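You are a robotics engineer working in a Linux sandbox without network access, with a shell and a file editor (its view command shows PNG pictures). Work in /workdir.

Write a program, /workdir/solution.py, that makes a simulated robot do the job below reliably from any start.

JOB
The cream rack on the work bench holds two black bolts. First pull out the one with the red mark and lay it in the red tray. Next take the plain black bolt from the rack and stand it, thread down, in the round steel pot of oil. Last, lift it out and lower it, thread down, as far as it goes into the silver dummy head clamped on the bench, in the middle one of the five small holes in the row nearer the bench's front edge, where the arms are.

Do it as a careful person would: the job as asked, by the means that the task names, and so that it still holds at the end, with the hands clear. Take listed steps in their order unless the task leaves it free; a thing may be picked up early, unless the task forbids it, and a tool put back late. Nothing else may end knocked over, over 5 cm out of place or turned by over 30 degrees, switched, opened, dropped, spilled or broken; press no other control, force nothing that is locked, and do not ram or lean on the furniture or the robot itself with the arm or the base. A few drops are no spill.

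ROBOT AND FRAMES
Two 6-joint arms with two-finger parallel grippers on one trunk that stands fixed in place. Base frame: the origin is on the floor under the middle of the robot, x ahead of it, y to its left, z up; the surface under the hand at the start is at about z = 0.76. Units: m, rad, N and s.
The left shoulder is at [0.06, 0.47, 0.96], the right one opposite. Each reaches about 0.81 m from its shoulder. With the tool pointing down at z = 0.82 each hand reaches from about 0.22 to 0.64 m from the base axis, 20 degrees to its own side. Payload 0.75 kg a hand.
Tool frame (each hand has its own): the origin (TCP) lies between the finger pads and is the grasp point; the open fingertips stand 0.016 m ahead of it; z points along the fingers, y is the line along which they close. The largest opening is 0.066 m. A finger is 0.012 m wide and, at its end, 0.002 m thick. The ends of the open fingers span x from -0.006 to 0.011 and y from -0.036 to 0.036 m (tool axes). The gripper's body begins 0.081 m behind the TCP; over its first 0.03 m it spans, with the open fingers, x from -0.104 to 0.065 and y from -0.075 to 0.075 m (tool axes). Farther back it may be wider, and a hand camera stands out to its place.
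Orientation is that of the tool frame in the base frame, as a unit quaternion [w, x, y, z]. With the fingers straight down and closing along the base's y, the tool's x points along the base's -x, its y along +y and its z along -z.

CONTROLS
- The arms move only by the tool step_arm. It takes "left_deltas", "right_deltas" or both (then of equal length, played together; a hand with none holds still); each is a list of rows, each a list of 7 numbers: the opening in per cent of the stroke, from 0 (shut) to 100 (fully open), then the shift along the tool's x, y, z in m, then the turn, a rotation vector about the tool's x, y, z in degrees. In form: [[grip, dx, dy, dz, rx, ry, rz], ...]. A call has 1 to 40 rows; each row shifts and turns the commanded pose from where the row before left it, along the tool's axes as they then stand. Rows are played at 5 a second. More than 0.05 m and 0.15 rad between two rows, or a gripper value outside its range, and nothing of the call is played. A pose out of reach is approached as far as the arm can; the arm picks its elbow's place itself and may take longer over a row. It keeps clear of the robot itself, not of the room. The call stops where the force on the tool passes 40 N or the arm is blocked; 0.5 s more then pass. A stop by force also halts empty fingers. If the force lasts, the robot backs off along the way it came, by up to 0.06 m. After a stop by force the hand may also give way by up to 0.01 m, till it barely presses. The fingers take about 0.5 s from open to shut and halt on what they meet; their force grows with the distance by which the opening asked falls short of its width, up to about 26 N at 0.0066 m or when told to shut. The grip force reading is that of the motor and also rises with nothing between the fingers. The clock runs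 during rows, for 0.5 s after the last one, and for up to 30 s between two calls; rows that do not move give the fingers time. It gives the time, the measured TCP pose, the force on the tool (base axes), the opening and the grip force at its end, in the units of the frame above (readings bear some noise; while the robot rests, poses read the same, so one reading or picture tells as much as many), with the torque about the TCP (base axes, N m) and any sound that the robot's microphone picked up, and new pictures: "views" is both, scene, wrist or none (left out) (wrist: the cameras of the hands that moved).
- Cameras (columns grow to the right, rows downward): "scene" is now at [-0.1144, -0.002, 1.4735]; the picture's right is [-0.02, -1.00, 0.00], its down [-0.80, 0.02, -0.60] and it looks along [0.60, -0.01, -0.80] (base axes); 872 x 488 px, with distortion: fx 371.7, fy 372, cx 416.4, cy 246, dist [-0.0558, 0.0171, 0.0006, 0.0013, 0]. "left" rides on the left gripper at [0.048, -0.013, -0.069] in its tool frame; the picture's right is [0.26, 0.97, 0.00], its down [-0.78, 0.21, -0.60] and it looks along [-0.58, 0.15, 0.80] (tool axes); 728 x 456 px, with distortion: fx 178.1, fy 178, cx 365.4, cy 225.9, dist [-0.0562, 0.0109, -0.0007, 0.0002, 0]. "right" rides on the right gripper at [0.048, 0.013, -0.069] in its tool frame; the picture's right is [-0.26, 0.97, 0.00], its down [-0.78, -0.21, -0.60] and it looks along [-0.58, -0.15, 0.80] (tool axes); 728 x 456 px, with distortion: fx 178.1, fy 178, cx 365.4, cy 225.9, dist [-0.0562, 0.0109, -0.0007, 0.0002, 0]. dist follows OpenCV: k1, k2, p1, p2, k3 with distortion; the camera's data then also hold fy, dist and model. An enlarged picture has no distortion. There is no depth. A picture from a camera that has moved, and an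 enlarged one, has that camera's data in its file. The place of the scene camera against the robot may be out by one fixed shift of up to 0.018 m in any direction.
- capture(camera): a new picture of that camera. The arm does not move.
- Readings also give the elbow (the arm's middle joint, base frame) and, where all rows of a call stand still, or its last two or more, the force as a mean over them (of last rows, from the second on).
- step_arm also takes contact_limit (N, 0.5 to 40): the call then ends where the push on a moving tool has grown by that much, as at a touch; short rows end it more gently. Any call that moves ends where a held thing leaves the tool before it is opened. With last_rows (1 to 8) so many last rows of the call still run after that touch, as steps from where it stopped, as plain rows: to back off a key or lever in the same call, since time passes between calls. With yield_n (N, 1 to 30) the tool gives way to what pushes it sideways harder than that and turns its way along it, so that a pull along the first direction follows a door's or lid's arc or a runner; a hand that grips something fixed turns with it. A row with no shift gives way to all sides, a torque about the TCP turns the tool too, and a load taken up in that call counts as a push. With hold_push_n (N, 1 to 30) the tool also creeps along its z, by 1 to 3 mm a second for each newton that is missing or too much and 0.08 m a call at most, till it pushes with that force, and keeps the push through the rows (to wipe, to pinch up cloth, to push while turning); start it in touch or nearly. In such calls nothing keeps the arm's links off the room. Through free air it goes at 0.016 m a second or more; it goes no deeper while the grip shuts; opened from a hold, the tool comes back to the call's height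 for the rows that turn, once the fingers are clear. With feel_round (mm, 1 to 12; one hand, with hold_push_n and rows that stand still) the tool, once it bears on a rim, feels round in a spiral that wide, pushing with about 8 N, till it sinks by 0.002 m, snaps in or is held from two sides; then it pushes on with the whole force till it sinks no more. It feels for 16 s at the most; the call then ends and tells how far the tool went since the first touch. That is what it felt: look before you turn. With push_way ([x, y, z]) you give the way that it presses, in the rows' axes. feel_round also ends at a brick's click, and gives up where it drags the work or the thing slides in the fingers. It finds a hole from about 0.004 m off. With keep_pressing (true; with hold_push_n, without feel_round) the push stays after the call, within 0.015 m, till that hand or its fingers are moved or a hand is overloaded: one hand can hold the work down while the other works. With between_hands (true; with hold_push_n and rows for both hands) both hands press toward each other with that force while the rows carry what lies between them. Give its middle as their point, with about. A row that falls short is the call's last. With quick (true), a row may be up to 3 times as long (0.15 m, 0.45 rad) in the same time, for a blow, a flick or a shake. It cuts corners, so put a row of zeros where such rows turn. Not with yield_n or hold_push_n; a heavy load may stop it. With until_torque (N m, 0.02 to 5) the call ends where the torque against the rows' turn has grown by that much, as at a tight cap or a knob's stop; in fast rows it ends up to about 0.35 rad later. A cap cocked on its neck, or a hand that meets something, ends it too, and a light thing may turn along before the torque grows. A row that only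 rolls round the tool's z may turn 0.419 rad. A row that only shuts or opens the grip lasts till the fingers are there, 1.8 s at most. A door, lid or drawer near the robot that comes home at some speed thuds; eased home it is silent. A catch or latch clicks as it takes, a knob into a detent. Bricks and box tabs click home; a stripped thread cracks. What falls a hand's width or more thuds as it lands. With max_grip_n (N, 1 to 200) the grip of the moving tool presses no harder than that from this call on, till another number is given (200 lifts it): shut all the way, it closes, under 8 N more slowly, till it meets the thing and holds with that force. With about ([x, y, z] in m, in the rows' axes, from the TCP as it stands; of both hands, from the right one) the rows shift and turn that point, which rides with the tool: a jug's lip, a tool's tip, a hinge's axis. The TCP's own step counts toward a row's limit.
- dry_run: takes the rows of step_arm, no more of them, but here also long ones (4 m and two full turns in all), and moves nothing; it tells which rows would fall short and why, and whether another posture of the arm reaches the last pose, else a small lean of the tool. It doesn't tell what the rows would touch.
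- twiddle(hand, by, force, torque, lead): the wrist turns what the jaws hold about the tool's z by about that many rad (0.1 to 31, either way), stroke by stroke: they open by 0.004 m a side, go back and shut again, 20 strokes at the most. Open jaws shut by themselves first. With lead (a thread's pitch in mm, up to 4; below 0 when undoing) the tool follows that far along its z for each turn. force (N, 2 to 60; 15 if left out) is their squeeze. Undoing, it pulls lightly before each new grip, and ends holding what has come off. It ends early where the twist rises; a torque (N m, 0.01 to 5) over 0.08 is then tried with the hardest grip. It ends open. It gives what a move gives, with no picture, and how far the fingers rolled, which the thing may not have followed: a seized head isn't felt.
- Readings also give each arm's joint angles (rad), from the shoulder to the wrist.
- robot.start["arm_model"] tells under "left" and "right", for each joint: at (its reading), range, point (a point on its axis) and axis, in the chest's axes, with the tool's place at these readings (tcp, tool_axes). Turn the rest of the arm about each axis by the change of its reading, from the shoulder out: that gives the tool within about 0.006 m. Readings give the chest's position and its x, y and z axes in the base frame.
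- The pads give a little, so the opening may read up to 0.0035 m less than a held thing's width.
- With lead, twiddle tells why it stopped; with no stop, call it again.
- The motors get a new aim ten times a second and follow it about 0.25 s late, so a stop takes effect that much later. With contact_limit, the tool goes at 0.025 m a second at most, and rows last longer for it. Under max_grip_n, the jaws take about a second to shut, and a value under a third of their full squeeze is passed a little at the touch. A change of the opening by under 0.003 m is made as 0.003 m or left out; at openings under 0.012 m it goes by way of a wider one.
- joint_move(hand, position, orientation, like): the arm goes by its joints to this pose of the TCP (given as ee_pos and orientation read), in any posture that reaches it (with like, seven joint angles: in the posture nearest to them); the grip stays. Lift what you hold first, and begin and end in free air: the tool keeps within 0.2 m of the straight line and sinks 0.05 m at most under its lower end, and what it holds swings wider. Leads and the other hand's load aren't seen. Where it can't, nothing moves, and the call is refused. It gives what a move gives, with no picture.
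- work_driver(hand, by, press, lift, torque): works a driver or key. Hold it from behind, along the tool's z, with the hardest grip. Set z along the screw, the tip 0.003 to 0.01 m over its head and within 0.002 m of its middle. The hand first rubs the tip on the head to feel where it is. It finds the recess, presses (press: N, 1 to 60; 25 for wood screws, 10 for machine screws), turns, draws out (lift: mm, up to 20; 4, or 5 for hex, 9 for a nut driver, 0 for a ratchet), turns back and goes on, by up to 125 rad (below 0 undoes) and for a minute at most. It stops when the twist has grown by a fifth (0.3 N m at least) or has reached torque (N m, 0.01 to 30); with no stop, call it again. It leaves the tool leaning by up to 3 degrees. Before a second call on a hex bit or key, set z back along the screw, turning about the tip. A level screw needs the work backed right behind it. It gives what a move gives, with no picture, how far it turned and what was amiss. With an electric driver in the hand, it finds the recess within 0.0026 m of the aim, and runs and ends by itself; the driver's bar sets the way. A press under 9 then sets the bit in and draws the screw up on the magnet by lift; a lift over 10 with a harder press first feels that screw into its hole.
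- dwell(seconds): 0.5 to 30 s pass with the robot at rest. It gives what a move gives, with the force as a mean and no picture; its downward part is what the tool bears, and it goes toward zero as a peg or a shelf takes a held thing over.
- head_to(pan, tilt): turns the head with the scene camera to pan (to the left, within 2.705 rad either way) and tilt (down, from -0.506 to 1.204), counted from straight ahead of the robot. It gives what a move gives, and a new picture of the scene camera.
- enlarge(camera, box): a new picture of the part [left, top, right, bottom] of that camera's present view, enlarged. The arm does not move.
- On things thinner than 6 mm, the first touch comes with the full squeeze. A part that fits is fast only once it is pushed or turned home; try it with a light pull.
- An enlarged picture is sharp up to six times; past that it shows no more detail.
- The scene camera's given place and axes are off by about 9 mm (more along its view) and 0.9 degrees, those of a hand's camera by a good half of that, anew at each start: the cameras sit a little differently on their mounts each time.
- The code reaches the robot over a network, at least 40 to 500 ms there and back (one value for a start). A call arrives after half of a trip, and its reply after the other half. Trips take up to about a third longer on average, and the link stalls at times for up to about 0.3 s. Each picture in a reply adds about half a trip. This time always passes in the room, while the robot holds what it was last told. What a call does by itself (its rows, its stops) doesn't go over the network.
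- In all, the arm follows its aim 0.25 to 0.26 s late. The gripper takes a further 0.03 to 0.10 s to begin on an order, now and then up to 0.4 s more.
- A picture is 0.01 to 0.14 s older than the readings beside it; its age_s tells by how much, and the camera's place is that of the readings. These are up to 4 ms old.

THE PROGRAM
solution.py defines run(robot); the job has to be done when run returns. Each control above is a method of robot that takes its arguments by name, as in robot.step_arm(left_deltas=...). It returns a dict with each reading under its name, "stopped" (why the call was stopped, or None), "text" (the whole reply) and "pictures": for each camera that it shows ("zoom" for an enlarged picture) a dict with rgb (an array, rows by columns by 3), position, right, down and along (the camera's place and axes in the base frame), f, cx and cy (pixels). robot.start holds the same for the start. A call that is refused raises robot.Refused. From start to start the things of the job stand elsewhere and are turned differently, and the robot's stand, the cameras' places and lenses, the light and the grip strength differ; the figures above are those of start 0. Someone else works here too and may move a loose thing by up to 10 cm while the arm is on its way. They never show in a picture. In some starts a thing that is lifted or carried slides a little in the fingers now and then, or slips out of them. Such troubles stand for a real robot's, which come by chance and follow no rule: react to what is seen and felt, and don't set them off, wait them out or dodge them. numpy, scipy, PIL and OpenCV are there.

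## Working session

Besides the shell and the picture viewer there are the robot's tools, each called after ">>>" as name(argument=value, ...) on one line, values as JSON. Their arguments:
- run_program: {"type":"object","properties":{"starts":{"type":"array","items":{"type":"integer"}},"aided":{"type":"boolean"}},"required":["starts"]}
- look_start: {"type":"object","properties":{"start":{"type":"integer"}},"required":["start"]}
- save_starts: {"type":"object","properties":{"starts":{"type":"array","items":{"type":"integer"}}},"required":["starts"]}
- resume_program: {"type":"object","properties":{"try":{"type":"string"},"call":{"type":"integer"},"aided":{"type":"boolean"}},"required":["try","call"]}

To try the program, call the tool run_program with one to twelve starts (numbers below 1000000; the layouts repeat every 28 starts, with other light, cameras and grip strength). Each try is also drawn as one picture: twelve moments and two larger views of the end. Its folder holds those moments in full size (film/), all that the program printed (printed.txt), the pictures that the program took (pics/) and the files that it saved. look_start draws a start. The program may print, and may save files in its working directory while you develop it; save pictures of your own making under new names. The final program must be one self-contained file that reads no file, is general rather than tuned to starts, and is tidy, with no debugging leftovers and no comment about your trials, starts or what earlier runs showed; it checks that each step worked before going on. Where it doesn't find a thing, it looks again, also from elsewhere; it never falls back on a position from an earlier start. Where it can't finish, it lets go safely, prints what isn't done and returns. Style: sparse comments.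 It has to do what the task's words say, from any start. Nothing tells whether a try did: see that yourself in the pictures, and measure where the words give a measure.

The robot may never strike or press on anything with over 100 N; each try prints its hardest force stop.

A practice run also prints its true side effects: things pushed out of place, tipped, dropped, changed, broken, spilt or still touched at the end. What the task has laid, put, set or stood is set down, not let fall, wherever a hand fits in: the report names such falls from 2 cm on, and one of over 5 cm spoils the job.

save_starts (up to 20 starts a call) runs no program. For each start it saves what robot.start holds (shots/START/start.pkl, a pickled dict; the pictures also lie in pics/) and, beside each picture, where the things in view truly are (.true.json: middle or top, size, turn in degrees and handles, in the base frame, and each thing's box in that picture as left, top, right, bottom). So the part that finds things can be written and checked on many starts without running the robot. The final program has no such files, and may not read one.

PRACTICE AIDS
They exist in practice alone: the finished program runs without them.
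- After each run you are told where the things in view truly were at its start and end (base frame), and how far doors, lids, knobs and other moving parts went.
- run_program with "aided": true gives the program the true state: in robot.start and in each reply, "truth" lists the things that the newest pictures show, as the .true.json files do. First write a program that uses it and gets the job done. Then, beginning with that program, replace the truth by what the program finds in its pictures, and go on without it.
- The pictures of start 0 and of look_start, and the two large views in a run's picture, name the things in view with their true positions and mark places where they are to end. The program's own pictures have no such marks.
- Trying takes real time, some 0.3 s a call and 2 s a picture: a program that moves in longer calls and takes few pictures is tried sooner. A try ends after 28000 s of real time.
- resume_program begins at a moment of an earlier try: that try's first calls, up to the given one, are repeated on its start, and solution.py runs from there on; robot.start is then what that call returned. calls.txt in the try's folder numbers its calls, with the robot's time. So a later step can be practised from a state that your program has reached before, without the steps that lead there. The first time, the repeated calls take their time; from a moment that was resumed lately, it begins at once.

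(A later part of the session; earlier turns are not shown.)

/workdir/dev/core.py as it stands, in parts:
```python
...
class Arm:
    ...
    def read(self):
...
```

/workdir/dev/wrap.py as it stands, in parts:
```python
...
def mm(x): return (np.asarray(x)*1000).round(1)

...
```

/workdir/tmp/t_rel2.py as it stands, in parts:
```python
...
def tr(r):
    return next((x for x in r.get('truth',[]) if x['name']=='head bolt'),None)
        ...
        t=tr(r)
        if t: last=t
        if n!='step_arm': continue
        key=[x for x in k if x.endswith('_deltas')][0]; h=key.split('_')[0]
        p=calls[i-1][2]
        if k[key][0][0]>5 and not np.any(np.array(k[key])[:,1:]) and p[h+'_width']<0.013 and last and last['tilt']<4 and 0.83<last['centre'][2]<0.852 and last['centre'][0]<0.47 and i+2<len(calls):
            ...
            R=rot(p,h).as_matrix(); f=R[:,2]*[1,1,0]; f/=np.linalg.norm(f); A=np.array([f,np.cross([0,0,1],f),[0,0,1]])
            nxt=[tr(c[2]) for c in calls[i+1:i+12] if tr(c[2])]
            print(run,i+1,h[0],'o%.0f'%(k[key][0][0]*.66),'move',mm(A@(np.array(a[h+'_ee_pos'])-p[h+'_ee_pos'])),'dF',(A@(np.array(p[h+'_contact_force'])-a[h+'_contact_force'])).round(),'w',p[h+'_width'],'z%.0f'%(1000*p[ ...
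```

```bash
cd /workdir; sed -i "s/p=calls\[i-1\]\[2\]/p=next((c[2] for c in calls[:i][::-1] if h+'_width' in c[2]),st)/" tmp/t_rel2.py; python tmp/t_rel2.py
```

```text
021_start1 91 r o16 move [-0.3  0.  -0.7] dF [1. 2. 3.] w 0.0088 z866 tilt 0 [0, 0, 0, 0] 
021_start2 104 r o16 move [-0.4  0.9 -3.1] dF [-3.  1.  6.] w 0.0088 z883 tilt 0 [0, 0, 0, 0] 
021_start3 110 r o16 move [0.2 0.3 0.5] dF [ 2. -1.  6.] w 0.009 z865 tilt 0 [0, 0, 0, 0] 
021_start4 85 r o16 move [-0.1  0.7 -0.8] dF [-1.  1.  2.] w 0.0089 z864 tilt 0 [0, 0, 0, 0] 
022_start2 109 r o16 move [-0.8 -0.4 -1.8] dF [-0.  3.  3.] w 0.0088 z892 tilt 0 [0, 0, 0, 0] 
022_start5 142 r o16 move [-1.1  0.2 -2.7] dF [-2.  1.  0.] w 0.0087 z870 tilt 0 [0, 0, 0, 0] 
022_start6 121 r o16 move [-1.7  1.4 -3.3] dF [ 6. -6.  4.] w 0.0088 z881 tilt 0 [0, 0, 0, 0] 
022_start7 115 r o16 move [ 0.1  0.2 -0.1] dF [ 0. -3.  7.] w 0.009 z870 tilt 0 [0, 0, 0, 0] 
023_start11 114 r o16 move [-0.5  0.  -1. ] dF [-0. -1.  2.] w 0.009 z877 tilt 0 [0, 0, 0, 0] 
023_start12 114 r o16 move [-0.1  0.2  0.1] dF [ 1. -5. 10.] w 0.0089 z865 tilt 0 [0, 0, 0, 0] 
023_start13 97 r o16 move [ 0.   0.3 -0.1] dF [ 5. -6. 10.] w 0.0089 z867 tilt 0 [0, 0, 0, 0] 
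023_start8 104 r o16 move [0.  0.2 0. ] dF [-0. -2.  7.] w 0.0088 z882 tilt 0 [0, 0, 0, 0] 
023_start9 97 r o16 move [ 0.  -0.1  0.1] dF [-2. -1.  8.] w 0.0088 z857 tilt 0 [0, 0, 0, 0] 
024_start14 127 r o16 move [-0.4  0.2 -1.4] dF [-1.  1.  1.] w 0.0089 z883 tilt 0 [0, 0, 0, 0] 
024_start15 142 r o16 move [-0.2 -0.7  0. ] dF [3. 4. 4.] w 0.0088 z872 tilt 0 [0, 0, 0, 0] 
024_start16 124 r o16 move [-0.3  0.2 -0.3] dF [ 1. -0.  7.] w 0.0086 z869 tilt 0 [0, 0, 0, 0] 
024_start17 140 r o16 move [-0.   0.2 -0.1] dF [ 1. -3.  7.] w 0.0089 z858 tilt 0 [0, 0, 0, 0] 
024_start9 122 r o16 move [-0.1  0.3 -0.2] dF [-1.  2.  5.] w 0.0088 z858 tilt 0 [0, 0, 0, 0] 
028_start19 173 r o12 move [-0.6  0.2 -0.9] dF [ 3. -3.  8.] w 0.009 z862 tilt 0 [0, 0, 0, 0] 
028_start20 184 r o12 move [-0.4  0.  -0.3] dF [ 2. -2.  7.] w 0.0089 z872 tilt 0 [0, 0, 0, 0] 
028_start20 189 r o28 move [ 0.3 -0.3  0.3] dF [-4.  4.  1.] w 0.0127 z872 tilt 0 [0, 0, 0, 0] 
029_start18 156 r o12 move [-0.6 -0.7 -0.5] dF [-1.  1.  2.] w 0.0091 z873 tilt 1 [1, 1, 1, 1] 
029_start18 205 r o12 move [ 0.4 -0.3  0.1] dF [-2.  0.  0.] w 0.0088 z881 tilt 0 [0, 0, 0, 0] 
029_start21 172 r o12 move [-0.4  0.3 -0.7] dF [ 4. -1.  5.] w 0.0087 z890 tilt 0 [0, 0, 0, 0] 
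029_start21 177 r o28 move [ 0.1 -1.9  0.3] dF [-2.  4. -4.] w 0.0129 z889 tilt 0 [0, 0, 0, 0] 
029_start22 143 r o66 move [-0.1 -0.2  0.1] dF [4. 1. 3.] w 0.0 z1100 tilt 0 [0, 0, 0, 0] 
029_start22 219 r o12 move [ 0.  -0.2  0.1] dF [1. 1. 7.] w 0.0087 z858 tilt 0 [0, 0, 0, 0] 
029_start22 224 r o28 move [-0.3  1.  -0.4] dF [ 2. -3.  0.] w 0.0129 z859 tilt 0 [0, 0, 0, 0] 
029_start23 168 l o12 move [0.1 0.1 0.1] dF [2. 4. 5.] w 0.0088 z881 tilt 0 [0, 0, 0, 0] 
029_start23 173 l o28 move [ 0.1 -0.1  0.1] dF [-5. -7.  1.] w 0.0128 z882 tilt 0 [0, 0, 0, 0] 
029_start24 133 r o12 move [-0.9  0.9 -1.5] dF [ 4. -2.  7.] w 0.0088 z868 tilt 0 [0, 0, 0, 0] 
029_start24 138 r o28 move [ 0.7 -0.8  0.7] dF [-3.  0. -5.] w 0.0128 z867 tilt 0 [0, 0, 0, 0] 
029_start25 189 r o12 move [0.9 0.1 0.6] dF [0. 0. 3.] w 0.0088 z856 tilt 0 [0, 0, 0, 0] 
029_start25 194 r o28 move [ 0.3  0.4 -0.3] dF [-0.  1.  2.] w 0.0128 z857 tilt 0 [0, 0, 0, 0] 
033_start10 124 r o12 move [-0.1 -0.2 -0.7] dF [-3. -3.  2.] w 0.009 z869 tilt 0 [0, 0, 0, 0] 
033_start10 129 r o28 move [ 0.5 -0.4  0.1] dF [-0. -1.  0.] w 0.0129 z868 tilt 0 [0, 0, 0, 0] 
033_start10 160 r o12 move [-0.3 -0.3 -2.3] dF [-1.  0.  2.] w 0.0087 z866 tilt 0 [0, 0, 0, 0] 
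033_start10 165 r o28 move [ 0.  -0.1 -0.1] dF [-2.  2.  2.] w 0.0126 z864 tilt 0 [0, 0, 0, 0] 
033_start10 194 r o12 move [-0.1 -0.6 -0.9] dF [-1.  1.  2.] w 0.0087 z866 tilt 0 [0, 0, 0, 0] 
033_start10 217 r o12 move [-0.4  0.  -1. ] dF [ 3. -3. -0.] w 0.009 z864 tilt 0 [0, 0, 0, 0] 
033_start10 272 r o12 move [-0.8 -0.7 -2. ] dF [1. 1. 2.] w 0.0087 z870 tilt 0 [0, 0, 0, 0] 
033_start10 310 r o12 move [-0.4  0.6 -1.8] dF [ 1. -0.  3.] w 0.009 z893 tilt 0 [0, 0, 0, 0] 
033_start10 315 r o28 move [-0.7  0.8 -1.3] dF [ 2. -1.  3.] w 0.0129 z891 tilt 0 [0, 0, 0, 0] 
033_start10 343 r o12 move [-0.6 -1.2  0. ] dF [0. 2. 2.] w 0.009 z865 tilt 0 [0, 0, 0, 0] 
033_start10 348 r o28 move [-0.6  1.3 -1.1] dF [ 3. -4.  1.] w 0.012 z864 tilt 0 [0, 0, 0, 0] 
033_start18 127 r o12 move [-0.5  0.4 -0.9] dF [ 2. -4.  1.] w 0.0088 z864 tilt 0 [0, 0, 0, 0] 
033_start18 132 r o28 move [ 0.6 -0.9 -0.1] dF [-3.  6. -0.] w 0.0128 z863 tilt 0 [0, 0, 0, 0] 
033_start18 162 r o12 move [ 0.3 -0.1  0.1] dF [1. 1. 2.] w 0.0088 z860 tilt 0 [0, 0, 0, 0] 
033_start18 167 r o28 move [ 0.7 -0.4  0.4] dF [-3.  1.  1.] w 0.0128 z860 tilt 0 [0, 0, 0, 0] 
033_start18 196 r o12 move [-0.2  0.2 -0.3] dF [ 2. -0.  3.] w 0.009 z860 tilt 0 [0, 0, 0, 0] 
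033_start18 229 r o12 move [ 0.2 -0.2 -0.9] dF [-4.  3.  4.] w 0.0088 z859 tilt 0 [0, 0, 0, 0] 
033_start18 234 r o28 move [ 0.5 -0.7 -0.3] dF [-2. -1. -1.] w 0.0128 z858 tilt 0 [0, 0, 0, 0] 
033_start18 262 r o12 move [-0.3 -0.7 -0.6] dF [ 1. -1. -2.] w 0.009 z861 tilt 0 [0, 0, 0, 0] 
033_start18 287 r o12 move [-0.2  0.3 -0.1] dF [-1. -0.  1.] w 0.009 z859 tilt 0 [0, 0, 0, 0] 
033_start27 134 r o12 move [-1.2  0.3 -1.3] dF [ 3. -2.  5.] w 0.0091 z869 tilt 0 [0, 0, 0, 0] 
033_start27 157 r o12 move [-0.9  0.4 -0.8] dF [ 4. -5.  6.] w 0.0091 z872 tilt 0 [0, 0, 0, 0] 
033_start27 162 r o28 move [ 0.8 -0.1  0.7] dF [-2.  1. -2.] w 0.0129 z872 tilt 0 [0, 0, 0, 0] 
033_start27 193 l o12 move [0.5 0.2 0. ] dF [-3. -2.  2.] w 0.0099 z876 tilt 1 [1, 1, 1, 1] 
033_start27 222 l o12 move [-0.1 -0.2 -0.4] dF [7. 6. 1.] w 0.011 z880 tilt 0 [0, 0, 0, 0] 
033_start27 245 l o12 move [-0.8  0.5 -0.6] dF [7. 4. 1.] w 0.0122 z884 tilt 1 [1, 1, 1, 1] 
033_start27 251 l o28 move [-0.2  0.  -0.3] dF [1. 2. 2.] w 0.0129 z883 tilt 3 [64, 64, 64, 64] FELL
033_start27 319 r o12 move [0. 0. 0.] dF [-1.  0.  7.] w 0.0091 z872 tilt 0 [0, 0, 0, 0] 
033_start27 324 r o28 move [0.  0.  0.1] dF [-1. -9.  0.] w 0.0122 z872 tilt 0 [0, 0, 0, 0] 
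033_start27 359 l o12 move [-0.2  0.  -0.9] dF [-4. -3.  2.] w 0.0091 z869 tilt 0 [0, 0, 0, 0] 
033_start27 386 l o12 move [ 1.1 -0.  -0.1] dF [-1. -0. -0.] w 0.0091 z867 tilt 0 [0, 0, 0, 0] 
033_start27 410 l o12 move [-0.5  0.7 -0.5] dF [4. 2. 1.] w 0.0091 z867 tilt 0 [0, 0, 0, 0] 
033_start27 434 l o12 move [-0.6  0.5 -1.3] dF [-1. -3.  1.] w 0.0091 z866 tilt 0 [0, 0, 0, 0] 
033_start27 439 l o28 move [-0.5 -0.4 -1.1] dF [5. 5. 3.] w 0.0129 z864 tilt 0 [0, 0, 0, 0] 
033_start27 467 l o12 move [-0.3  0.1 -0.5] dF [1. 1. 1.] w 0.0091 z870 tilt 0 [0, 0, 0, 0] 
033_start27 472 l o28 move [ 0.3 -0.4 -0.2] dF [-1. -1. -1.] w 0.0129 z869 tilt 0 [0, 0, 0, 0] 
036_start10 128 r o28 move [-0.2  0.2 -0.5] dF [ 4. -3.  1.] w 0.009 z866 tilt 0 [0, 0, 0, 0] 
036_start10 164 r o17 move [ 0.4 -1.3 -0.4] dF [-2. -0. -0.] w 0.009 z885 tilt 0 [0, 0, 0, 0] 
036_start10 276 r o17 move [-0.2  0.7 -1. ] dF [-0. -2.  2.] w 0.009 z884 tilt 0 [0, 0, 0, 0] 
036_start10 309 r o28 move [-0.6  1.1 -2.8] dF [ 3. -1.  0.] w 0.009 z865 tilt 0 [0, 0, 0, 0] 
036_start10 391 r o28 move [ 0.6 -0.6  0.2] dF [-4.  3.  0.] w 0.009 z877 tilt 0 [0, 0, 0, 0] 
036_start10 420 r o17 move [ 0.2  0.6 -0.2] dF [ 0. -0.  1.] w 0.009 z865 tilt 0 [0, 0, 0, 0] 
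036_start10 485 r o28 move [-0.2  0.5 -0.1] dF [ 1. -1.  2.] w 0.009 z880 tilt 0 [0, 0, 0, 0] 
036_start10 521 r o17 move [ 0.2 -0.4 -0.5] dF [-1.  2.  2.] w 0.009 z889 tilt 0 [0, 0, 0, 0] 
036_start10 553 r o28 move [-0.3  0.4 -3. ] dF [-2.  2.  4.] w 0.009 z865 tilt 0 [0, 0, 0, 0] 
036_start10 630 r o28 move [-0.4  2.1 -1.8] dF [ 3. -7. -0.] w 0.0087 z881 tilt 0 [0, 0, 0, 0] 
036_start10 660 r o17 move [ 0.3 -0.6 -0.6] dF [-5.  3.  2.] w 0.009 z865 tilt 0 [0, 0, 0, 0] 
036_start10 690 r o28 move [-0.1 -0.5 -0.1] dF [-0.  1.  2.] w 0.009 z866 tilt 0 [0, 0, 0, 0] 
036_start10 719 r o17 move [-0.4 -0.3 -0.4] dF [1. 2. 3.] w 0.009 z864 tilt 0 [0, 0, 0, 0] 
036_start10 749 r o28 move [-0.1 -0.3 -0.2] dF [ 3. -1.  2.] w 0.009 z864 tilt 0 [0, 0, 0, 0] 
036_start10 778 r o17 move [-0.3 -0.6 -0.5] dF [-2.  1.  1.] w 0.009 z864 tilt 0 [0, 0, 0, 0] 
036_start10 814 r o28 move [-0.6  1.9 -0.8] dF [ 3. -2.  4.] w 0.0087 z893 tilt 0 [0, 0, 0, 0] 
036_start18 126 r o28 move [ 0.1 -0.8  0.3] dF [ 1.  1. -0.] w 0.0086 z861 tilt 0 [0, 0, 0, 0] 
036_start18 202 r o28 move [ 0.1  0.1 -0.3] dF [ 2. -0.  0.] w 0.009 z872 tilt 0 [0, 0, 0, 0] 
036_start18 231 r o17 move [ 1.1 -0.1  0.5] dF [-3.  3.  3.] w 0.0088 z860 tilt 0 [0, 0, 0, 0] 
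036_start18 261 r o28 move [ 0.2 -0.  -0.5] dF [-4.  1.  0.] w 0.009 z861 tilt 0 [0, 0, 0, 0] 
036_start18 291 r o17 move [-0.1  0.6 -1.6] dF [-2. -2.  3.] w 0.0088 z859 tilt 0 [0, 0, 0, 0] 
036_start18 322 r o28 move [ 0.1  0.7 -1.6] dF [-4.  2.  4.] w 0.009 z860 tilt 0 [0, 0, 0, 0] 
036_start18 352 r o17 move [-0.3 -0.2 -1.6] dF [-3.  3.  1.] w 0.0088 z862 tilt 0 [0, 0, 0, 0] 
036_start18 382 r o28 move [-0.2  0.3 -0.5] dF [-0. -2.  4.] w 0.0088 z861 tilt 0 [0, 0, 0, 0] 
036_start18 411 r o17 move [-0.5  1.3 -0.7] dF [-1. -1.  2.] w 0.0088 z860 tilt 0 [0, 0, 0, 0] 
036_start18 442 r o28 move [ 0.4  0.9 -1.1] dF [0. 2. 6.] w 0.0088 z863 tilt 0 [0, 0, 0, 0] 
036_start18 471 r o17 move [ 0.2  0.4 -1. ] dF [1. 1. 2.] w 0.0088 z862 tilt 0 [0, 0, 0, 0] 
036_start18 550 r o17 move [-0.2  0.2  0.1] dF [-2.  2. -1.] w 0.0086 z874 tilt 0 [0, 0, 0, 0] 
036_start18 629 r o17 move [-0.   1.7 -0.7] dF [1. 1. 5.] w 0.009 z872 tilt 0 [0, 0, 0, 0] 
036_start18 660 r o28 move [-0.6 -0.1 -1.3] dF [ 3. -2. -1.] w 0.009 z860 tilt 0 [0, 0, 0, 0] 
036_start18 694 r o17 move [ 0.2  0.3 -1.2] dF [-1. -4. -1.] w 0.0088 z863 tilt 0 [0, 0, 0, 0] 
036_start18 725 r o28 move [ 0.3  0.6 -0.1] dF [ 0. -0.  1.] w 0.0088 z861 tilt 0 [0, 0, 0, 0] 
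036_start22 158 r o28 move [0.2 0.2 0.2] dF [-6.  6.  9.] w 0.0087 z887 tilt 0 [0, 0, 0, 0] 
036_start22 193 r o17 move [ 0.6 -0.4  0.4] dF [-8.  8.  5.] w 0.0087 z892 tilt 1 [1, 0, 0, 0] 
036_start22 234 r o28 move [ 0.  -0.2  0.1] dF [ 0. -1.  5.] w 0.0084 z860 tilt 0 [0, 0, 0, 0] 
036_start22 263 r o17 move [-0.1 -0.   0.1] dF [ 3. -4.  4.] w 0.0087 z862 tilt 0 [0, 0, 0, 0] 
036_start22 294 r o28 move [-0.  -0.1  0. ] dF [ 1. -0.  6.] w 0.0087 z859 tilt 0 [0, 0, 0, 0] 
036_start22 333 r o17 move [ 0.  -0.1  0. ] dF [ 1. -5.  4.] w 0.0087 z859 tilt 0 [0, 0, 0, 0] 
036_start22 364 r o28 move [ 0.1 -0.3  0.1] dF [-10.  10.   8.] w 0.0087 z861 tilt 0 [0, 0, 0, 0] 
036_start22 393 r o17 move [ 0.1 -0.3  0.1] dF [-0.  1.  8.] w 0.0087 z862 tilt 0 [0, 0, 0, 0] 
036_start22 424 r o28 move [-0.1 -0.   0. ] dF [ 3. -4.  8.] w 0.0087 z860 tilt 0 [0, 0, 0, 0] 
036_start22 459 r o17 move [0.7 0.3 0.9] dF [-8.  9.  7.] w 0.0087 z884 tilt 0 [0, 0, 0, 0] 
036_start22 495 r o28 move [ 0.5 -0.1  0.7] dF [ 4. -2.  5.] w 0.0087 z889 tilt 0 [0, 0, 0, 0] 
036_start22 536 r o17 move [ 0.1 -0.5  0.2] dF [-1.  0.  8.] w 0.0087 z861 tilt 0 [0, 0, 0, 0] 
036_start22 613 r o17 move [ 0.1 -0.3  0.1] dF [ 3. -2.  7.] w 0.0087 z874 tilt 0 [0, 0, 0, 0] 
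036_start22 734 r o17 move [ 0.2 -0.1  0.7] dF [-6.  2.  6.] w 0.0087 z855 tilt 1 [0, 0, 0, 0] 
036_start22 764 r o28 move [-0.3  0.4 -0.3] dF [ 2. -1.  9.] w 0.0084 z861 tilt 0 [0, 0, 0, 0] 
036_start22 796 r o17 move [ 0.  -0.4  0.1] dF [-1.  2.  9.] w 0.0087 z861 tilt 0 [0, 0, 0, 0] 
036_start22 936 r o17 move [ 0.4 -0.8  0.3] dF [-0. -3.  7.] w 0.0087 z876 tilt 0 [0, 0, 0, 0] 
036_start27 134 r o28 move [ 0.1 -0.1  0.1] dF [-7.  7.  5.] w 0.0091 z860 tilt 0 [0, 0, 0, 0] 
036_start27 164 r o17 move [-0.  -0.1  0. ] dF [ 3. -4.  6.] w 0.0091 z858 tilt 0 [0, 0, 0, 0] 
036_start27 195 r o28 move [-0.  -0.1  0. ] dF [ 4. -1.  6.] w 0.0091 z859 tilt 0 [0, 0, 0, 0] 
036_start27 225 r o17 move [ 0.   0.  -0.1] dF [ 4. -2.  5.] w 0.0091 z859 tilt 0 [0, 0, 0, 0] 
036_start27 256 r o28 move [ 0.   0.1 -0.1] dF [-6.  6.  6.] w 0.0091 z860 tilt 0 [0, 0, 0, 0] 
036_start27 286 r o17 move [ 0.2 -0.1  0. ] dF [-6.  7.  7.] w 0.0091 z858 tilt 0 [0, 0, 0, 0] 
036_start27 318 r o28 move [0.1 0.1 0.1] dF [2. 1. 6.] w 0.0091 z859 tilt 0 [0, 0, 0, 0] 
036_start27 348 r o17 move [ 0.1 -0.1  0. ] dF [ 4. -2.  7.] w 0.0091 z859 tilt 0 [0, 0, 0, 0] 
036_start27 379 r o28 move [-0.  -0.1  0. ] dF [ 4. -4.  6.] w 0.0091 z858 tilt 0 [0, 0, 0, 0] 
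036_start27 413 r o17 move [-0.1 -0.2 -0.2] dF [ 6. -4.  7.] w 0.0091 z860 tilt 0 [0, 0, 0, 0] 
036_start27 448 r o28 move [ 0.1 -0.1  0. ] dF [ 1. -2.  6.] w 0.0091 z859 tilt 0 [0, 0, 0, 0] 
036_start27 478 r o17 move [ 0.1 -0.   0. ] dF [-6.  5.  5.] w 0.0091 z859 tilt 0 [0, 0, 0, 0] 
036_start27 517 r o28 move [ 0.2 -0.   0. ] dF [-8.  6.  5.] w 0.0091 z858 tilt 0 [0, 0, 0, 0] 
036_start27 548 r o17 move [-0.1 -0.1 -0.2] dF [ 4. -1.  5.] w 0.0091 z860 tilt 0 [0, 0, 0, 0] 
036_start27 579 r o28 move [ 0.2 -0.1  0.1] dF [ 1. -0.  6.] w 0.0091 z859 tilt 0 [0, 0, 0, 0] 
036_start27 610 r o17 move [ 0.1 -0.1  0. ] dF [ 6. -1.  6.] w 0.0091 z860 tilt 0 [0, 0, 0, 0] 
036_start27 641 r o28 move [ 0.1 -0.1  0.1] dF [ 2. -2.  6.] w 0.0091 z860 tilt 0 [0, 0, 0, 0] 
036_start27 671 r o17 move [-0.2 -0.2 -0.3] dF [4. 2. 6.] w 0.0091 z860 tilt 0 [0, 0, 0, 0] 
036_start27 702 r o28 move [ 0.1 -0.1  0. ] dF [ 5. -2.  6.] w 0.0087 z859 tilt 0 [0, 0, 0, 0] 
036_start27 732 r o17 move [ 0.2  0.1 -0.1] dF [-9.  9.  6.] w 0.0091 z860 tilt 0 [0, 0, 0, 0] 
037_start18 126 r o17 move [-0.1 -0.  -1.2] dF [ 1. -1.  1.] w 0.0086 z862 tilt 0 [0, 0, 0, 0] 
037_start18 146 r o17 move [-0.3  1.4 -0.6] dF [ 0. -1.  1.] w 0.0088 z863 tilt 0 [0, 0, 0, 0] 
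037_start18 166 r o17 move [ 0.9 -0.5 -0.2] dF [-1.  2.  1.] w 0.0088 z866 tilt 0 [0, 0, 0, 0] 
037_start18 190 r o17 move [0.6 0.2 0.2] dF [-3.  4.  0.] w 0.0088 z866 tilt 0 [0, 0, 0, 0] 
037_start18 209 r o17 move [-0.2 -0.1 -1.1] dF [-1. -0.  1.] w 0.0088 z866 tilt 0 [0, 0, 0, 0] 
037_start18 228 r o17 move [ 0.1  0.1 -0.7] dF [-1.  1.  1.] w 0.0088 z866 tilt 0 [0, 0, 0, 0] 
037_start18 247 r o17 move [-0.1  0.5  0. ] dF [-1. -0.  0.] w 0.0088 z867 tilt 0 [0, 0, 0, 0] 
037_start18 267 r o17 move [ 0.1  0.4 -0.6] dF [ 1. -1.  2.] w 0.0088 z867 tilt 0 [0, 0, 0, 0] 
037_start18 287 r o17 move [ 0.1 -0.2 -0.5] dF [-1. -1.  2.] w 0.009 z868 tilt 1 [0, 0, 0, 0] 
037_start18 307 r o17 move [ 0.  -0.1  0. ] dF [ 0.  0. -0.] w 0.009 z868 tilt 0 [0, 0, 0, 0] 
037_start18 326 r o17 move [-0.4 -0.1 -1.6] dF [0. 2. 5.] w 0.009 z871 tilt 0 [0, 0, 0, 0] 
037_start18 346 r o17 move [-0.  -0.3  0.1] dF [-1.  0.  1.] w 0.0088 z871 tilt 0 [0, 0, 0, 0] 
037_start18 366 r o17 move [-0.7  1.4 -1.8] dF [-0. -1.  4.] w 0.0088 z872 tilt 0 [0, 0, 0, 0] 
037_start18 389 r o17 move [ 0.7 -0.1  0.4] dF [-1.  1. -0.] w 0.0088 z871 tilt 0 [0, 0, 0, 0] 
037_start18 409 r o17 move [ 0.3 -0.2 -0.8] dF [1. 3. 4.] w 0.0088 z873 tilt 0 [0, 0, 0, 0] 
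037_start18 429 r o17 move [-0.8  0.2 -1.6] dF [ 1. -1.  3.] w 0.009 z873 tilt 0 [0, 0, 0, 0] 
037_start18 449 r o17 move [-0.5  0.3 -0.4] dF [3. 0. 4.] w 0.0088 z872 tilt 0 [0, 0, 0, 0] 
037_start18 469 r o17 move [ 0.   1.5 -1.5] dF [-1. -3.  2.] w 0.0088 z872 tilt 0 [0, 0, 0, 0] 
037_start18 489 r o17 move [0.1 0.  0.1] dF [-1.  1.  2.] w 0.0088 z873 tilt 0 [0, 0, 0, 0] 
037_start18 509 r o17 move [ 0.4 -1.2 -0.8] dF [0. 1. 0.] w 0.0088 z874 tilt 0 [0, 0, 0, 0] 
037_start18 529 r o17 move [-0.4 -0.  -1.2] dF [ 2. -1.  2.] w 0.0088 z875 tilt 0 [0, 0, 0, 0] 
037_start18 549 r o17 move [ 0.2 -0.4 -0.9] dF [-4.  4.  1.] w 0.0088 z875 tilt 0 [0, 0, 0, 0] 
037_start18 568 r o17 move [ 0.1  0.1 -0.8] dF [-1. -0.  1.] w 0.0088 z875 tilt 0 [0, 0, 0, 0] 
037_start18 588 r o17 move [-0.6  0.3 -1. ] dF [ 2. -2. -0.] w 0.0088 z876 tilt 0 [0, 0, 0, 0] 
037_start18 607 r o17 move [ 0.  -0.7 -0.2] dF [0. 1. 4.] w 0.0088 z875 tilt 0 [0, 0, 0, 0] 
037_start18 628 r o17 move [ 0.9  0.5 -0.3] dF [-0. -2.  1.] w 0.0088 z877 tilt 0 [0, 0, 0, 0] 
037_start18 647 r o17 move [ 0.1  0.7 -1.1] dF [ 0. -0.  0.] w 0.0088 z879 tilt 0 [0, 0, 0, 0] 
037_start18 667 r o17 move [ 0.1 -0.7 -1.1] dF [1. 3. 4.] w 0.0088 z880 tilt 0 [0, 0, 0, 0] 
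037_start18 686 r o17 move [-0.4  0.1 -1. ] dF [-2.  3.  3.] w 0.0088 z881 tilt 0 [0, 0, 0, 0] 
037_start18 705 r o17 move [-0.1  0.4 -0.2] dF [-1. -0.  1.] w 0.0088 z882 tilt 0 [0, 0, 0, 0] 
039_start1131 124 r o17 move [-0.5  0.1 -1. ] dF [ 3. -2.  0.] w 0.0086 z868 tilt 0 [0, 0, 0, 0] 
039_start204 125 r o17 move [-0.2 -0.6  0. ] dF [ 1. -2.  1.] w 0.0087 z866 tilt 0 [0, 0, 0, 0] 
039_start513 145 r o17 move [ 0.4 -0.1  0.2] dF [-3.  4.  6.] w 0.0086 z859 tilt 0 [0, 0, 0, 0] 
039_start513 205 r o18 move [ 0.8  0.3 -2.4] dF [-7. -3.  4.] w 0.0086 z829 tilt 0 [0, 0, 0, 0] 
039_start822 130 r o17 move [ 0.4 -0.2  0.3] dF [-2.  2.  1.] w 0.009 z885 tilt 0 [0, 0, 0, 0] 
040_start1 130 r o17 move [-0.6 -1.1 -0.3] dF [3. 4. 6.] w 0.0086 z893 tilt 0 [0, 0, 0, 0] 
040_start204 140 r o17 move [ 0.6 -0.1 -0.9] dF [-3. -0.  3.] w 0.0087 z864 tilt 0 [0, 0, 0, 0] 
040_start513 122 r o17 move [ 0.  -0.1  0. ] dF [2. 1. 8.] w 0.0086 z859 tilt 0 [0, 0, 0, 0] 
044_start822 236 r o17 move [-0.1  0.1 -2. ] dF [-1.  3.  2.] w 0.009 z873 tilt 0 [0, 0, 0, 0] 
```

```bash
cd /workdir; python - <<'E'
s=open('tmp/t_rel2.py').read()
s=s.replace("        t=tr(r)\n        if t: last=t\n","        t=tr(calls[i-1][2]) if i else None\n        if t: last=t\n")
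s=s.replace("nxt=[tr(c[2]) for c in calls[i+1:i+12] if tr(c[2])]\n","nxt=[tr(c[2]) for c in calls[i:i+12] if tr(c[2])]\n            if not nxt or max(x['tilt'] for x in nxt[:4])<=2: continue\n")
s=s.replace("'tilt',last['tilt'],","'tilt',last['tilt'],'went',mm(A@(np.array(nxt[0]['centre'])-last['centre'])).round(),")
open('tmp/t_rel3.py','w').write(s)
E
python tmp/t_rel3.py
```

```text
023_start10 103 r o16 move [-1.   0.2 -2.2] dF [ 2. -5.  4.] w 0.0093 z868 tilt 1 went [ 18.  -2. -22.] [49, 49, 49, 49] FELL
024_start10 127 r o16 move [-1.3  0.7 -3.6] dF [ 1. -2.  4.] w 0.009 z887 tilt 2 went [-32.  -5. -13.] [57, 49, 49, 49] FELL
029_start18 161 r o28 move [-1.1  0.4 -1.3] dF [ 2. -4.  1.] w 0.0128 z872 tilt 1 went [-31.  -3. -12.] [65, 65, 65, 65] FELL
033_start10 222 r o28 move [ 0.3 -0.3  0.1] dF [-3.  1.  1.] w 0.0129 z863 tilt 0 went [-3. -6.  0.] [6, 49, 49, 49] FELL
033_start27 251 l o28 move [-0.2  0.  -0.3] dF [1. 2. 2.] w 0.0129 z883 tilt 0 went [-1. -3.  0.] [3, 64, 64, 64] FELL
036_start10 194 r o28 move [-0.2  0.2 -0.7] dF [ 3. -1.  1.] w 0.009 z864 tilt 0 went [-4. -8.  0.] [6, 7, 49, 49] FELL
036_start10 343 r o17 move [ 0.3 -0.7  0. ] dF [-6.  1.  1.] w 0.0087 z865 tilt 2 went [-16.   1. -22.] [49, 49, 49, 49] FELL
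036_start10 583 r o17 move [-0.2  0.4 -2.4] dF [-2.  1.  3.] w 0.009 z864 tilt 1 went [-6.  3.  0.] [5, 6, 49, 49] FELL
036_start18 156 r o17 move [ 1.1 -0.7  1.3] dF [-3.  1.  0.] w 0.0086 z860 tilt 0 went [-4. -4.  0.] [4, 4, 49, 49] FELL
036_start18 504 r o28 move [ 0.4  0.3 -1.2] dF [-2.  5.  5.] w 0.009 z861 tilt 2 went [-22.   2. -22.] [49, 49, 49, 49] FELL
036_start18 584 r o28 move [ 0.1  0.3 -0.1] dF [-0. -2.  1.] w 0.009 z860 tilt 1 went [-21.  -1. -22.] [49, 49, 49, 49] FELL
036_start18 754 r o17 move [ 0.4 -0.6 -0.3] dF [-3.  3.  0.] w 0.0088 z861 tilt 1 went [-5.  3.  0.] [4, 4, 49, 49] FELL
036_start22 568 r o28 move [ 0.1 -0.4  0.2] dF [-7. 12.  9.] w 0.0087 z861 tilt 3 went [-26.   5. -13.] [39, 49, 49, 49] FELL
036_start22 644 r o28 move [-0.1  0.4 -0.5] dF [ 2. -7.  7.] w 0.0087 z859 tilt 0 went [0. 8. 0.] [6, 6, 49, 49] FELL
036_start22 839 r o28 move [ 0.5 -0.1  0.3] dF [-7.  8.  6.] w 0.0087 z888 tilt 0 went [ 28.  24. -11.] [76, 76, 76, 76] FELL
039_start822 194 r o18 move [ -2.1   4.2 -24.3] dF [ 1.  8. 24.] w 0.009 z850 tilt 3 went [ 21.   9. -21.] [49, 49, 49, 49] FELL
040_start822 135 r o17 move [ 0.8 -1.2  0.3] dF [-4.  4.  1.] w 0.009 z865 tilt 0 went [-3. -4.  0.] [5, 5, 6, 49] FELL
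044_start822 135 r o17 move [ 0.8 -1.2  0.3] dF [-4.  4.  1.] w 0.009 z865 tilt 0 went [-3. -4.  0.] [5, 5, 5, 5] FELL
044_start822 158 r o17 move [ 0.1 -0.  -1.2] dF [-1. -4.  0.] w 0.0054 z860 tilt 1 went [ 34.   2. -11.] [69, 69, 69, 69] FELL
```

```bash
cd /workdir; grep -c STOP runs/0[34]*/log.txt | grep -v ':0'; for s in 513 822 1131; do echo == $s; cat runs/038_start$s/printed.txt; grep -n -i "stop\|force" runs/038_start$s/calls.txt | head -5; ls runs/038_start$s; done
```

```text
runs/036_start10/log.txt:1
runs/036_start22/log.txt:1
== 513
Trouble: the right hand did not close on the shank of the plain bolt
Done
calls.txt
film
film.png
pics
printed.txt
solution.py
== 822
Trouble: the right hand did not close on the shank of the plain bolt
Done
calls.txt
film
film.png
pics
printed.txt
solution.py
== 1131
Trouble: the plain bolt slipped out of the left hand
Trouble: the right hand did not close on the shank of the plain bolt
Done
calls.txt
film
film.png
pics
printed.txt
solution.py
```

```bash
cd /workdir; for s in 513 822 1131; do echo == $s; wc -l runs/038_start$s/calls.txt; awk '{printf "%s:%s:%s ",$1,$2,substr($4,1,4)}' runs/038_start$s/calls.txt | fold -w 4000 | cut -c1500-; echo; ls runs/038_start$s/pics | grep png | tr '\n' ' '; done; grep -B8 -A3 STOP runs/036_start{10,22}/log.txt | cut -c1-220
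```

```text
== 513
248 runs/038_start513/calls.txt
9:step 113:219.3:step 114:221.1:step 115:222.8:step 116:222.9:enla 117:230.6:dwel 118:230.7:enla 119:231.1:enla 120:242.4:step 121:243.6:step 122:244.4:join 123:245.6:step 124:255.0:step 125:255.8:step 126:256.6:join 127:257.7:dwel 128:257.8:enla 129:258.3:enla 130:262.2:step 131:263.8:step 132:265.2:step 133:268.2:step 134:270.6:step 135:271.4:join 136:272.5:dwel 137:272.6:enla 138:273.1:capt 139:274.8:enla 140:277.8:step 141:280.2:step 142:282.6:step 143:283.7:dwel 144:283.8:enla 145:284.3:capt 146:287.7:step 147:289.5:step 148:292.1:dwel 149:293.5:step 150:295.3:step 151:295.4:enla 152:297.0:dwel 153:297.1:enla 154:297.6:enla 155:301.4:step 156:310.3:step 157:313.7:step 158:314.6:join 159:315.7:dwel 160:315.8:enla 161:316.3:enla 162:320.1:step 163:321.8:step 164:323.2:step 165:326.2:step 166:337.3:step 167:339.5:step 168:340.3:join 169:342.7:step 170:344.5:step 171:346.2:step 172:348.0:step 173:349.6:step 174:351.9:step 175:353.8:step 176:354.6:join 177:355.7:dwel 178:355.8:enla 179:356.3:enla 180:360.0:step 181:361.6:step 182:363.0:step 183:365.4:step 184:367.1:step 185:368.5:step 186:370.9:step 187:372.5:step 188:373.4:step 189:374.2:join 190:375.4:step 191:377.2:step 192:382.3:step 193:383.1:join 194:383.2:enla 195:389.1:enla 196:390.7:dwel 197:390.8:enla 198:392.9:dwel 199:393.0:enla 200:396.9:step 201:402.1:step 202:403.0:join 203:404.3:dwel 204:404.4:enla 205:404.8:enla 206:408.7:step 207:410.1:step 208:411.6:step 209:414.6:step 210:423.4:step 211:424.6:step 212:425.4:join 213:426.5:dwel 214:426.7:enla 215:427.1:enla 216:431.1:step 217:434.0:step 218:435.1:dwel 219:435.2:enla 220:435.6:enla 221:440.0:step 222:441.1:dwel 223:441.2:enla 224:441.7:enla 225:445.3:step 226:447.5:step 227:449.5:step 228:451.4:step 229:453.2:step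 230:454.8:dwel 231:456.6:step 232:458.6:step 233:465.0:step 234:465.8:join 235:466.9:dwel 236:467.0:enla 237:468.0:enla 238:473.8:enla 239:475.4:dwel 240:475.5:enla 241:477.4:dwel 242:477.5:enla 243:478.5:enla 244:484.4:enla 245:486.0:dwel 246:486.1:enla 247:488.0:dwel 248:488.1:enla 

000_left.png 000_right.png 000_scene.png 009_scene.png 010_zoom.png 011_zoom.png 012_zoom.png 017_right.png 022_right.png 027_right.png 032_right.png 037_right.png 042_right.png 047_right.png 055_left.png 060_left.png 065_left.png 070_left.png 075_left.png 080_left.png 085_left.png 089_scene.png 090_zoom.png 091_zoom.png 092_zoom.png 099_zoom.png 100_zoom.png 110_zoom.png 111_zoom.png 118_zoom.png 119_zoom.png 134_zoom.png 135_left.png 136_zoom.png 143_zoom.png 146_zoom.png 147_zoom.png 158_zoom.png 159_zoom.png 168_zoom.png 169_right.png 170_zoom.png 175_zoom.png 176_right.png 183_zoom.png 185_zoom.png 186_zoom.png 193_zoom.png 194_zoom.png 213_zoom.png 214_zoom.png 230_zoom.png 231_zoom.png 233_zoom.png 235_zoom.png 241_zoom.png 242_zoom.png 252_zoom.png 253_zoom.png 257_zoom.png 258_zoom.png 261_zoom.png 262_zoom.png 275_zoom.png 276_zoom.png 277_zoom.png 280_zoom.png 282_zoom.png 283_zoom.png 284_zoom.png 286_zoom.png 288_zoom.png == 822
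270 runs/038_start822/calls.txt
2:239.2:step 113:240.2:join 114:241.4:dwel 115:241.7:enla 116:242.4:capt 117:244.1:enla 118:247.3:step 119:249.9:step 120:251.1:dwel 121:251.4:enla 122:252.0:capt 123:255.5:step 124:257.1:step 125:259.8:dwel 126:261.4:step 127:263.3:step 128:263.6:enla 129:265.4:dwel 130:265.7:enla 131:266.4:enla 132:270.3:step 133:280.1:step 134:284.6:step 135:285.6:join 136:286.8:dwel 137:287.1:enla 138:287.7:enla 139:291.8:step 140:293.6:step 141:295.1:step 142:298.3:step 143:309.7:step 144:312.0:step 145:313.0:join 146:315.6:step 147:317.7:step 148:319.3:step 149:321.2:step 150:323.0:step 151:325.5:step 152:327.1:step 153:328.1:join 154:329.3:dwel 155:329.6:enla 156:330.2:enla 157:334.2:step 158:336.0:step 159:337.8:step 160:340.3:step 161:342.1:step 162:343.6:step 163:346.6:step 164:355.7:step 165:357.4:step 166:358.4:join 167:359.7:dwel 168:359.9:enla 169:360.6:enla 170:372.2:step 171:374.2:step 172:375.2:join 173:377.7:step 174:379.7:step 175:381.2:step 176:383.2:step 177:385.0:step 178:387.0:step 179:389.2:step 180:390.2:join 181:391.4:dwel 182:391.7:enla 183:392.4:enla 184:396.5:step 185:398.2:step 186:399.8:step 187:402.4:step 188:404.1:step 189:405.7:step 190:408.2:step 191:409.8:step 192:410.8:step 193:411.8:join 194:413.1:step 195:415.1:step 196:420.3:step 197:421.3:join 198:421.6:enla 199:427.2:enla 200:429.0:dwel 201:429.3:enla 202:431.5:dwel 203:431.7:enla 204:436.2:step 205:441.5:step 206:442.5:join 207:443.7:dwel 208:444.0:enla 209:444.6:enla 210:448.6:step 211:450.2:step 212:451.8:step 213:454.9:step 214:463.9:step 215:465.1:step 216:466.0:join 217:467.3:dwel 218:467.5:enla 219:468.1:enla 220:472.3:step 221:475.3:step 222:478.3:step 223:481.2:step 224:484.2:step 225:487.1:step 226:488.4:dwel 227:488.6:enla 228:489.3:enla 229:493.7:step 230:496.6:step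 231:499.4:step 232:502.4:step 233:505.3:step 234:508.3:step 235:509.5:dwel 236:509.8:enla 237:510.4:enla 238:514.8:step 239:517.7:step 240:520.5:step 241:523.4:step 242:526.4:step 243:529.4:step 244:530.6:dwel 245:530.8:enla 246:531.5:enla 247:534.9:step 248:537.0:step 249:539.2:step 250:541.5:step 251:543.1:step 252:544.8:dwel 253:546.4:step 254:548.7:step 255:555.2:step 256:556.1:join 257:557.4:dwel 258:557.6:enla 259:558.8:enla 260:564.8:enla 261:566.6:dwel 262:566.8:enla 263:569.0:dwel 264:569.3:enla 265:570.5:enla 266:576.4:enla 267:578.1:dwel 268:578.4:enla 269:580.6:dwel 270:580.8:enla 

000_left.png 000_right.png 000_scene.png 009_scene.png 010_zoom.png 011_zoom.png 012_zoom.png 017_right.png 022_right.png 027_right.png 032_right.png 037_right.png 042_right.png 047_right.png 055_left.png 060_left.png 065_left.png 070_left.png 075_left.png 080_left.png 085_left.png 089_scene.png 090_zoom.png 091_zoom.png 092_zoom.png 100_zoom.png 101_zoom.png 112_zoom.png 113_zoom.png 114_zoom.png 121_zoom.png 124_zoom.png 125_zoom.png 132_zoom.png 133_zoom.png 142_zoom.png 143_right.png 144_zoom.png 149_zoom.png 150_right.png 157_zoom.png 159_zoom.png 160_zoom.png 167_zoom.png 168_zoom.png 188_zoom.png 189_zoom.png 202_zoom.png 203_zoom.png 217_zoom.png 218_zoom.png 235_zoom.png 236_zoom.png 238_zoom.png 240_zoom.png 246_zoom.png 247_zoom.png 257_zoom.png 258_zoom.png 266_zoom.png 267_zoom.png 276_zoom.png 277_zoom.png 286_zoom.png 287_zoom.png 300_zoom.png 301_zoom.png 302_zoom.png 304_zoom.png 306_zoom.png 307_zoom.png 308_zoom.png 311_zoom.png 313_zoom.png == 1131
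270 runs/038_start1131/calls.txt
2:235.7:enla 113:236.3:enla 114:240.4:step 115:242.2:step 116:243.7:step 117:246.9:step 118:249.8:step 119:250.8:join 120:252.0:dwel 121:252.2:enla 122:252.8:capt 123:254.6:enla 124:257.8:step 125:260.3:step 126:261.6:dwel 127:261.8:enla 128:262.4:capt 129:265.9:step 130:267.4:step 131:270.1:dwel 132:271.7:step 133:273.6:step 134:273.9:enla 135:275.7:dwel 136:275.9:enla 137:276.6:enla 138:286.3:step 139:287.3:join 140:288.8:step 141:295.2:step 142:296.1:join 143:297.4:dwel 144:297.6:enla 145:298.2:enla 146:302.2:step 147:303.9:step 148:305.6:step 149:307.9:step 150:308.8:join 151:315.3:step 152:316.3:join 153:316.5:enla 154:322.6:enla 155:324.4:dwel 156:324.6:enla 157:326.7:head 158:327.1:enla 159:329.0:step 160:333.3:step 161:334.2:join 162:335.4:dwel 163:335.7:enla 164:340.0:step 165:341.0:join 166:345.9:step 167:354.0:step 168:355.0:join 169:356.2:dwel 170:356.4:enla 171:357.1:enla 172:361.1:step 173:362.9:step 174:364.4:step 175:367.6:step 176:375.1:step 177:376.1:join 178:378.6:step 179:380.8:step 180:382.3:step 181:384.2:step 182:386.0:step 183:388.2:step 184:390.2:step 185:391.1:join 186:392.4:dwel 187:392.6:enla 188:393.2:enla 189:397.2:step 190:398.9:step 191:400.5:step 192:403.0:step 193:404.6:step 194:406.1:step 195:408.7:step 196:410.2:step 197:411.2:step 198:412.1:join 199:413.5:step 200:415.4:step 201:421.5:step 202:422.4:join 203:422.7:enla 204:429.3:enla 205:431.1:dwel 206:431.4:enla 207:433.5:dwel 208:433.8:enla 209:437.8:step 210:443.0:step 211:444.0:join 212:445.2:dwel 213:445.4:enla 214:446.1:enla 215:450.0:step 216:451.5:step 217:453.0:step 218:456.2:step 219:466.4:step 220:467.3:join 221:468.5:dwel 222:468.8:enla 223:469.4:capt 224:472.1:step 225:478.6:step 226:479.6:join 227:480.8:dwel 228:481.1:enla 229:481.6:enla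 230:485.6:step 231:487.3:step 232:488.8:step 233:490.4:step 234:492.3:step 235:499.5:step 236:500.4:join 237:504.5:step 238:505.5:join 239:506.7:dwel 240:506.9:enla 241:507.5:enla 242:511.4:step 243:514.2:step 244:515.4:dwel 245:515.6:enla 246:516.2:enla 247:519.9:step 248:522.2:step 249:524.3:step 250:526.3:step 251:528.2:step 252:530.0:dwel 253:531.5:step 254:533.5:step 255:541.4:step 256:542.4:join 257:543.6:dwel 258:543.8:enla 259:545.0:enla 260:550.9:enla 261:552.7:dwel 262:552.9:enla 263:555.1:dwel 264:555.3:enla 265:556.5:enla 266:562.5:enla 267:564.3:dwel 268:564.6:enla 269:566.7:dwel 270:566.9:enla 

000_left.png 000_right.png 000_scene.png 009_scene.png 010_zoom.png 011_zoom.png 012_zoom.png 017_right.png 022_right.png 027_right.png 032_right.png 037_right.png 042_right.png 047_right.png 055_left.png 060_left.png 065_left.png 070_left.png 075_left.png 080_left.png 085_left.png 089_scene.png 090_zoom.png 091_zoom.png 092_zoom.png 100_zoom.png 101_zoom.png 112_zoom.png 113_zoom.png 114_zoom.png 119_zoom.png 120_zoom.png 121_zoom.png 128_zoom.png 131_zoom.png 132_zoom.png 139_zoom.png 140_zoom.png 149_zoom.png 150_right.png 151_zoom.png 156_zoom.png 157_right.png 164_zoom.png 166_zoom.png 167_zoom.png 175_zoom.png 176_zoom.png 185_zoom.png 186_zoom.png 189_zoom.png 190_scene.png 191_zoom.png 196_zoom.png 204_zoom.png 205_zoom.png 223_zoom.png 224_zoom.png 240_zoom.png 241_zoom.png 244_zoom.png 246_zoom.png 251_zoom.png 252_zoom.png 261_zoom.png 262_right.png 268_zoom.png 269_zoom.png 281_zoom.png 282_zoom.png 286_zoom.png 287_zoom.png 300_zoom.png 301_zoom.png 302_zoom.png 304_zoom.png 306_zoom.png 307_zoom.png 308_zoom.png 311_zoom.png 313_zoom.png runs/036_start10/log.txt-#427 seize right cost 1.8 h 96.1 slant 35.0 az 59.9 [ 27.  17. 130. -58. -32.  33.]
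runs/036_start10/log.txt-#428   grip right 0.028 -> 0.0279
runs/036_start10/log.txt-#430   travel right [ 22.   8. 137. -68. -34.  43.] [ 395. -224.  890.]
runs/036_start10/log.txt-#433 measure True [20.2 42. ] plain centre [ 415.7 -187.4  834.7] tilt 0.2 [-0.1  0.2] truth(#433) [ 421. -188.  835.] tilt 0
runs/036_start10/log.txt-#434    ease right [ 399.2 -217.7  886.5] miss [ 0.8 -0.7  3.6] [ 0.5 -0.5  0. ]  F [-10.  -6.   3.] 
runs/036_start10/log.txt-#435    glide right [ 414.5 -187.6  861.2] miss [-0.3  1.2  1.3] [-0.  -0.3 -0.2]  F [-10.  -7.   4.] 
runs/036_start10/log.txt-#436   grip right 0 -> 0.009
runs/036_start10/log.txt-#436 seized plain centre [ 414.9 -187.   834.7] tilt 0.2 [-0.1  0.2] grip h 97.5 slant 34.9 ahead 0.2 y -0.0
runs/036_start10/log.txt:STOP #437 step_arm stopped in row 6 (right hand): the held thing left the tool; the commanded pose is now the measured one
runs/036_start10/log.txt-TROUBLE the plain bolt slipped out of the right hand
runs/036_start10/log.txt-#440   travel right [ 12. -29. 110.  -0.  89.   0.] [ 286. -422. 1097.]
runs/036_start10/log.txt-#441 found tray [322.2  67. ] 74.4 [(433, [0.327, 0.067, 0.78], -105.0)]
--
runs/036_start22/log.txt-#665 seize right cost 4.6 h 110.3 slant 35.0 az 138.4 [ 12.  28. 105.  32.  76. 149.]
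runs/036_start22/log.txt-#666   grip right 0.028 -> 0.0277
runs/036_start22/log.txt-#668   travel right [  8.  26.  99.  28.  83. 152.] [ 394. -325.  878.]
runs/036_start22/log.txt-#671 measure True [20.8 43. ] plain centre [ 380.3 -276.7  813.6] tilt 49.2 [-24.6 -35.8] truth(#671) [ 380. -279.  814.] tilt 49
runs/036_start22/log.txt-#672    ease right [ 385.6 -318.8  873.6] miss [ 1.  -0.8  1.2] [-0.2 -0.3 -0.3]  F [ 6. -0.  6.] 
runs/036_start22/log.txt-#673    glide right [ 366.  -301.8  841. ] miss [-0.3 -0.3  0.1] [ 0.1 -0.2  0.2]  F [ 4. -0.  6.] 
runs/036_start22/log.txt-#674   grip right 0 -> 0.0087
runs/036_start22/log.txt-#674 seized plain centre [ 380.3 -276.7  813.6] tilt 49.3 [-24.6 -35.8] grip h 110.5 slant 35.0 ahead 2.1 y 0.0
runs/036_start22/log.txt:STOP #675 step_arm stopped in row 11 (right hand): the held thing left the tool; the commanded pose is now the measured one
runs/036_start22/log.txt-TROUBLE the plain bolt slipped out of the right hand
runs/036_start22/log.txt-#678   travel right [ 12. -30. 111.   0.  89.   0.] [ 288. -417. 1101.]
runs/036_start22/log.txt-#679 found tray [330.  203.9] -24.4 [(679, [0.33, 0.201, 0.78], 156.0)]
```

```bash
cd /workdir; cat > solution.py <<'E'
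def run(robot):
    s=robot.start
    print({k:v for k,v in s.items() if k.startswith('right') or k in('stopped',)})
    r=robot.capture(camera='right'); print([ (t['name'],t['centre'],t['tilt']) for t in r['truth'] if 'bolt' in t['name']])
    robot.capture(camera='scene')
E
```

```text
(no output)
```

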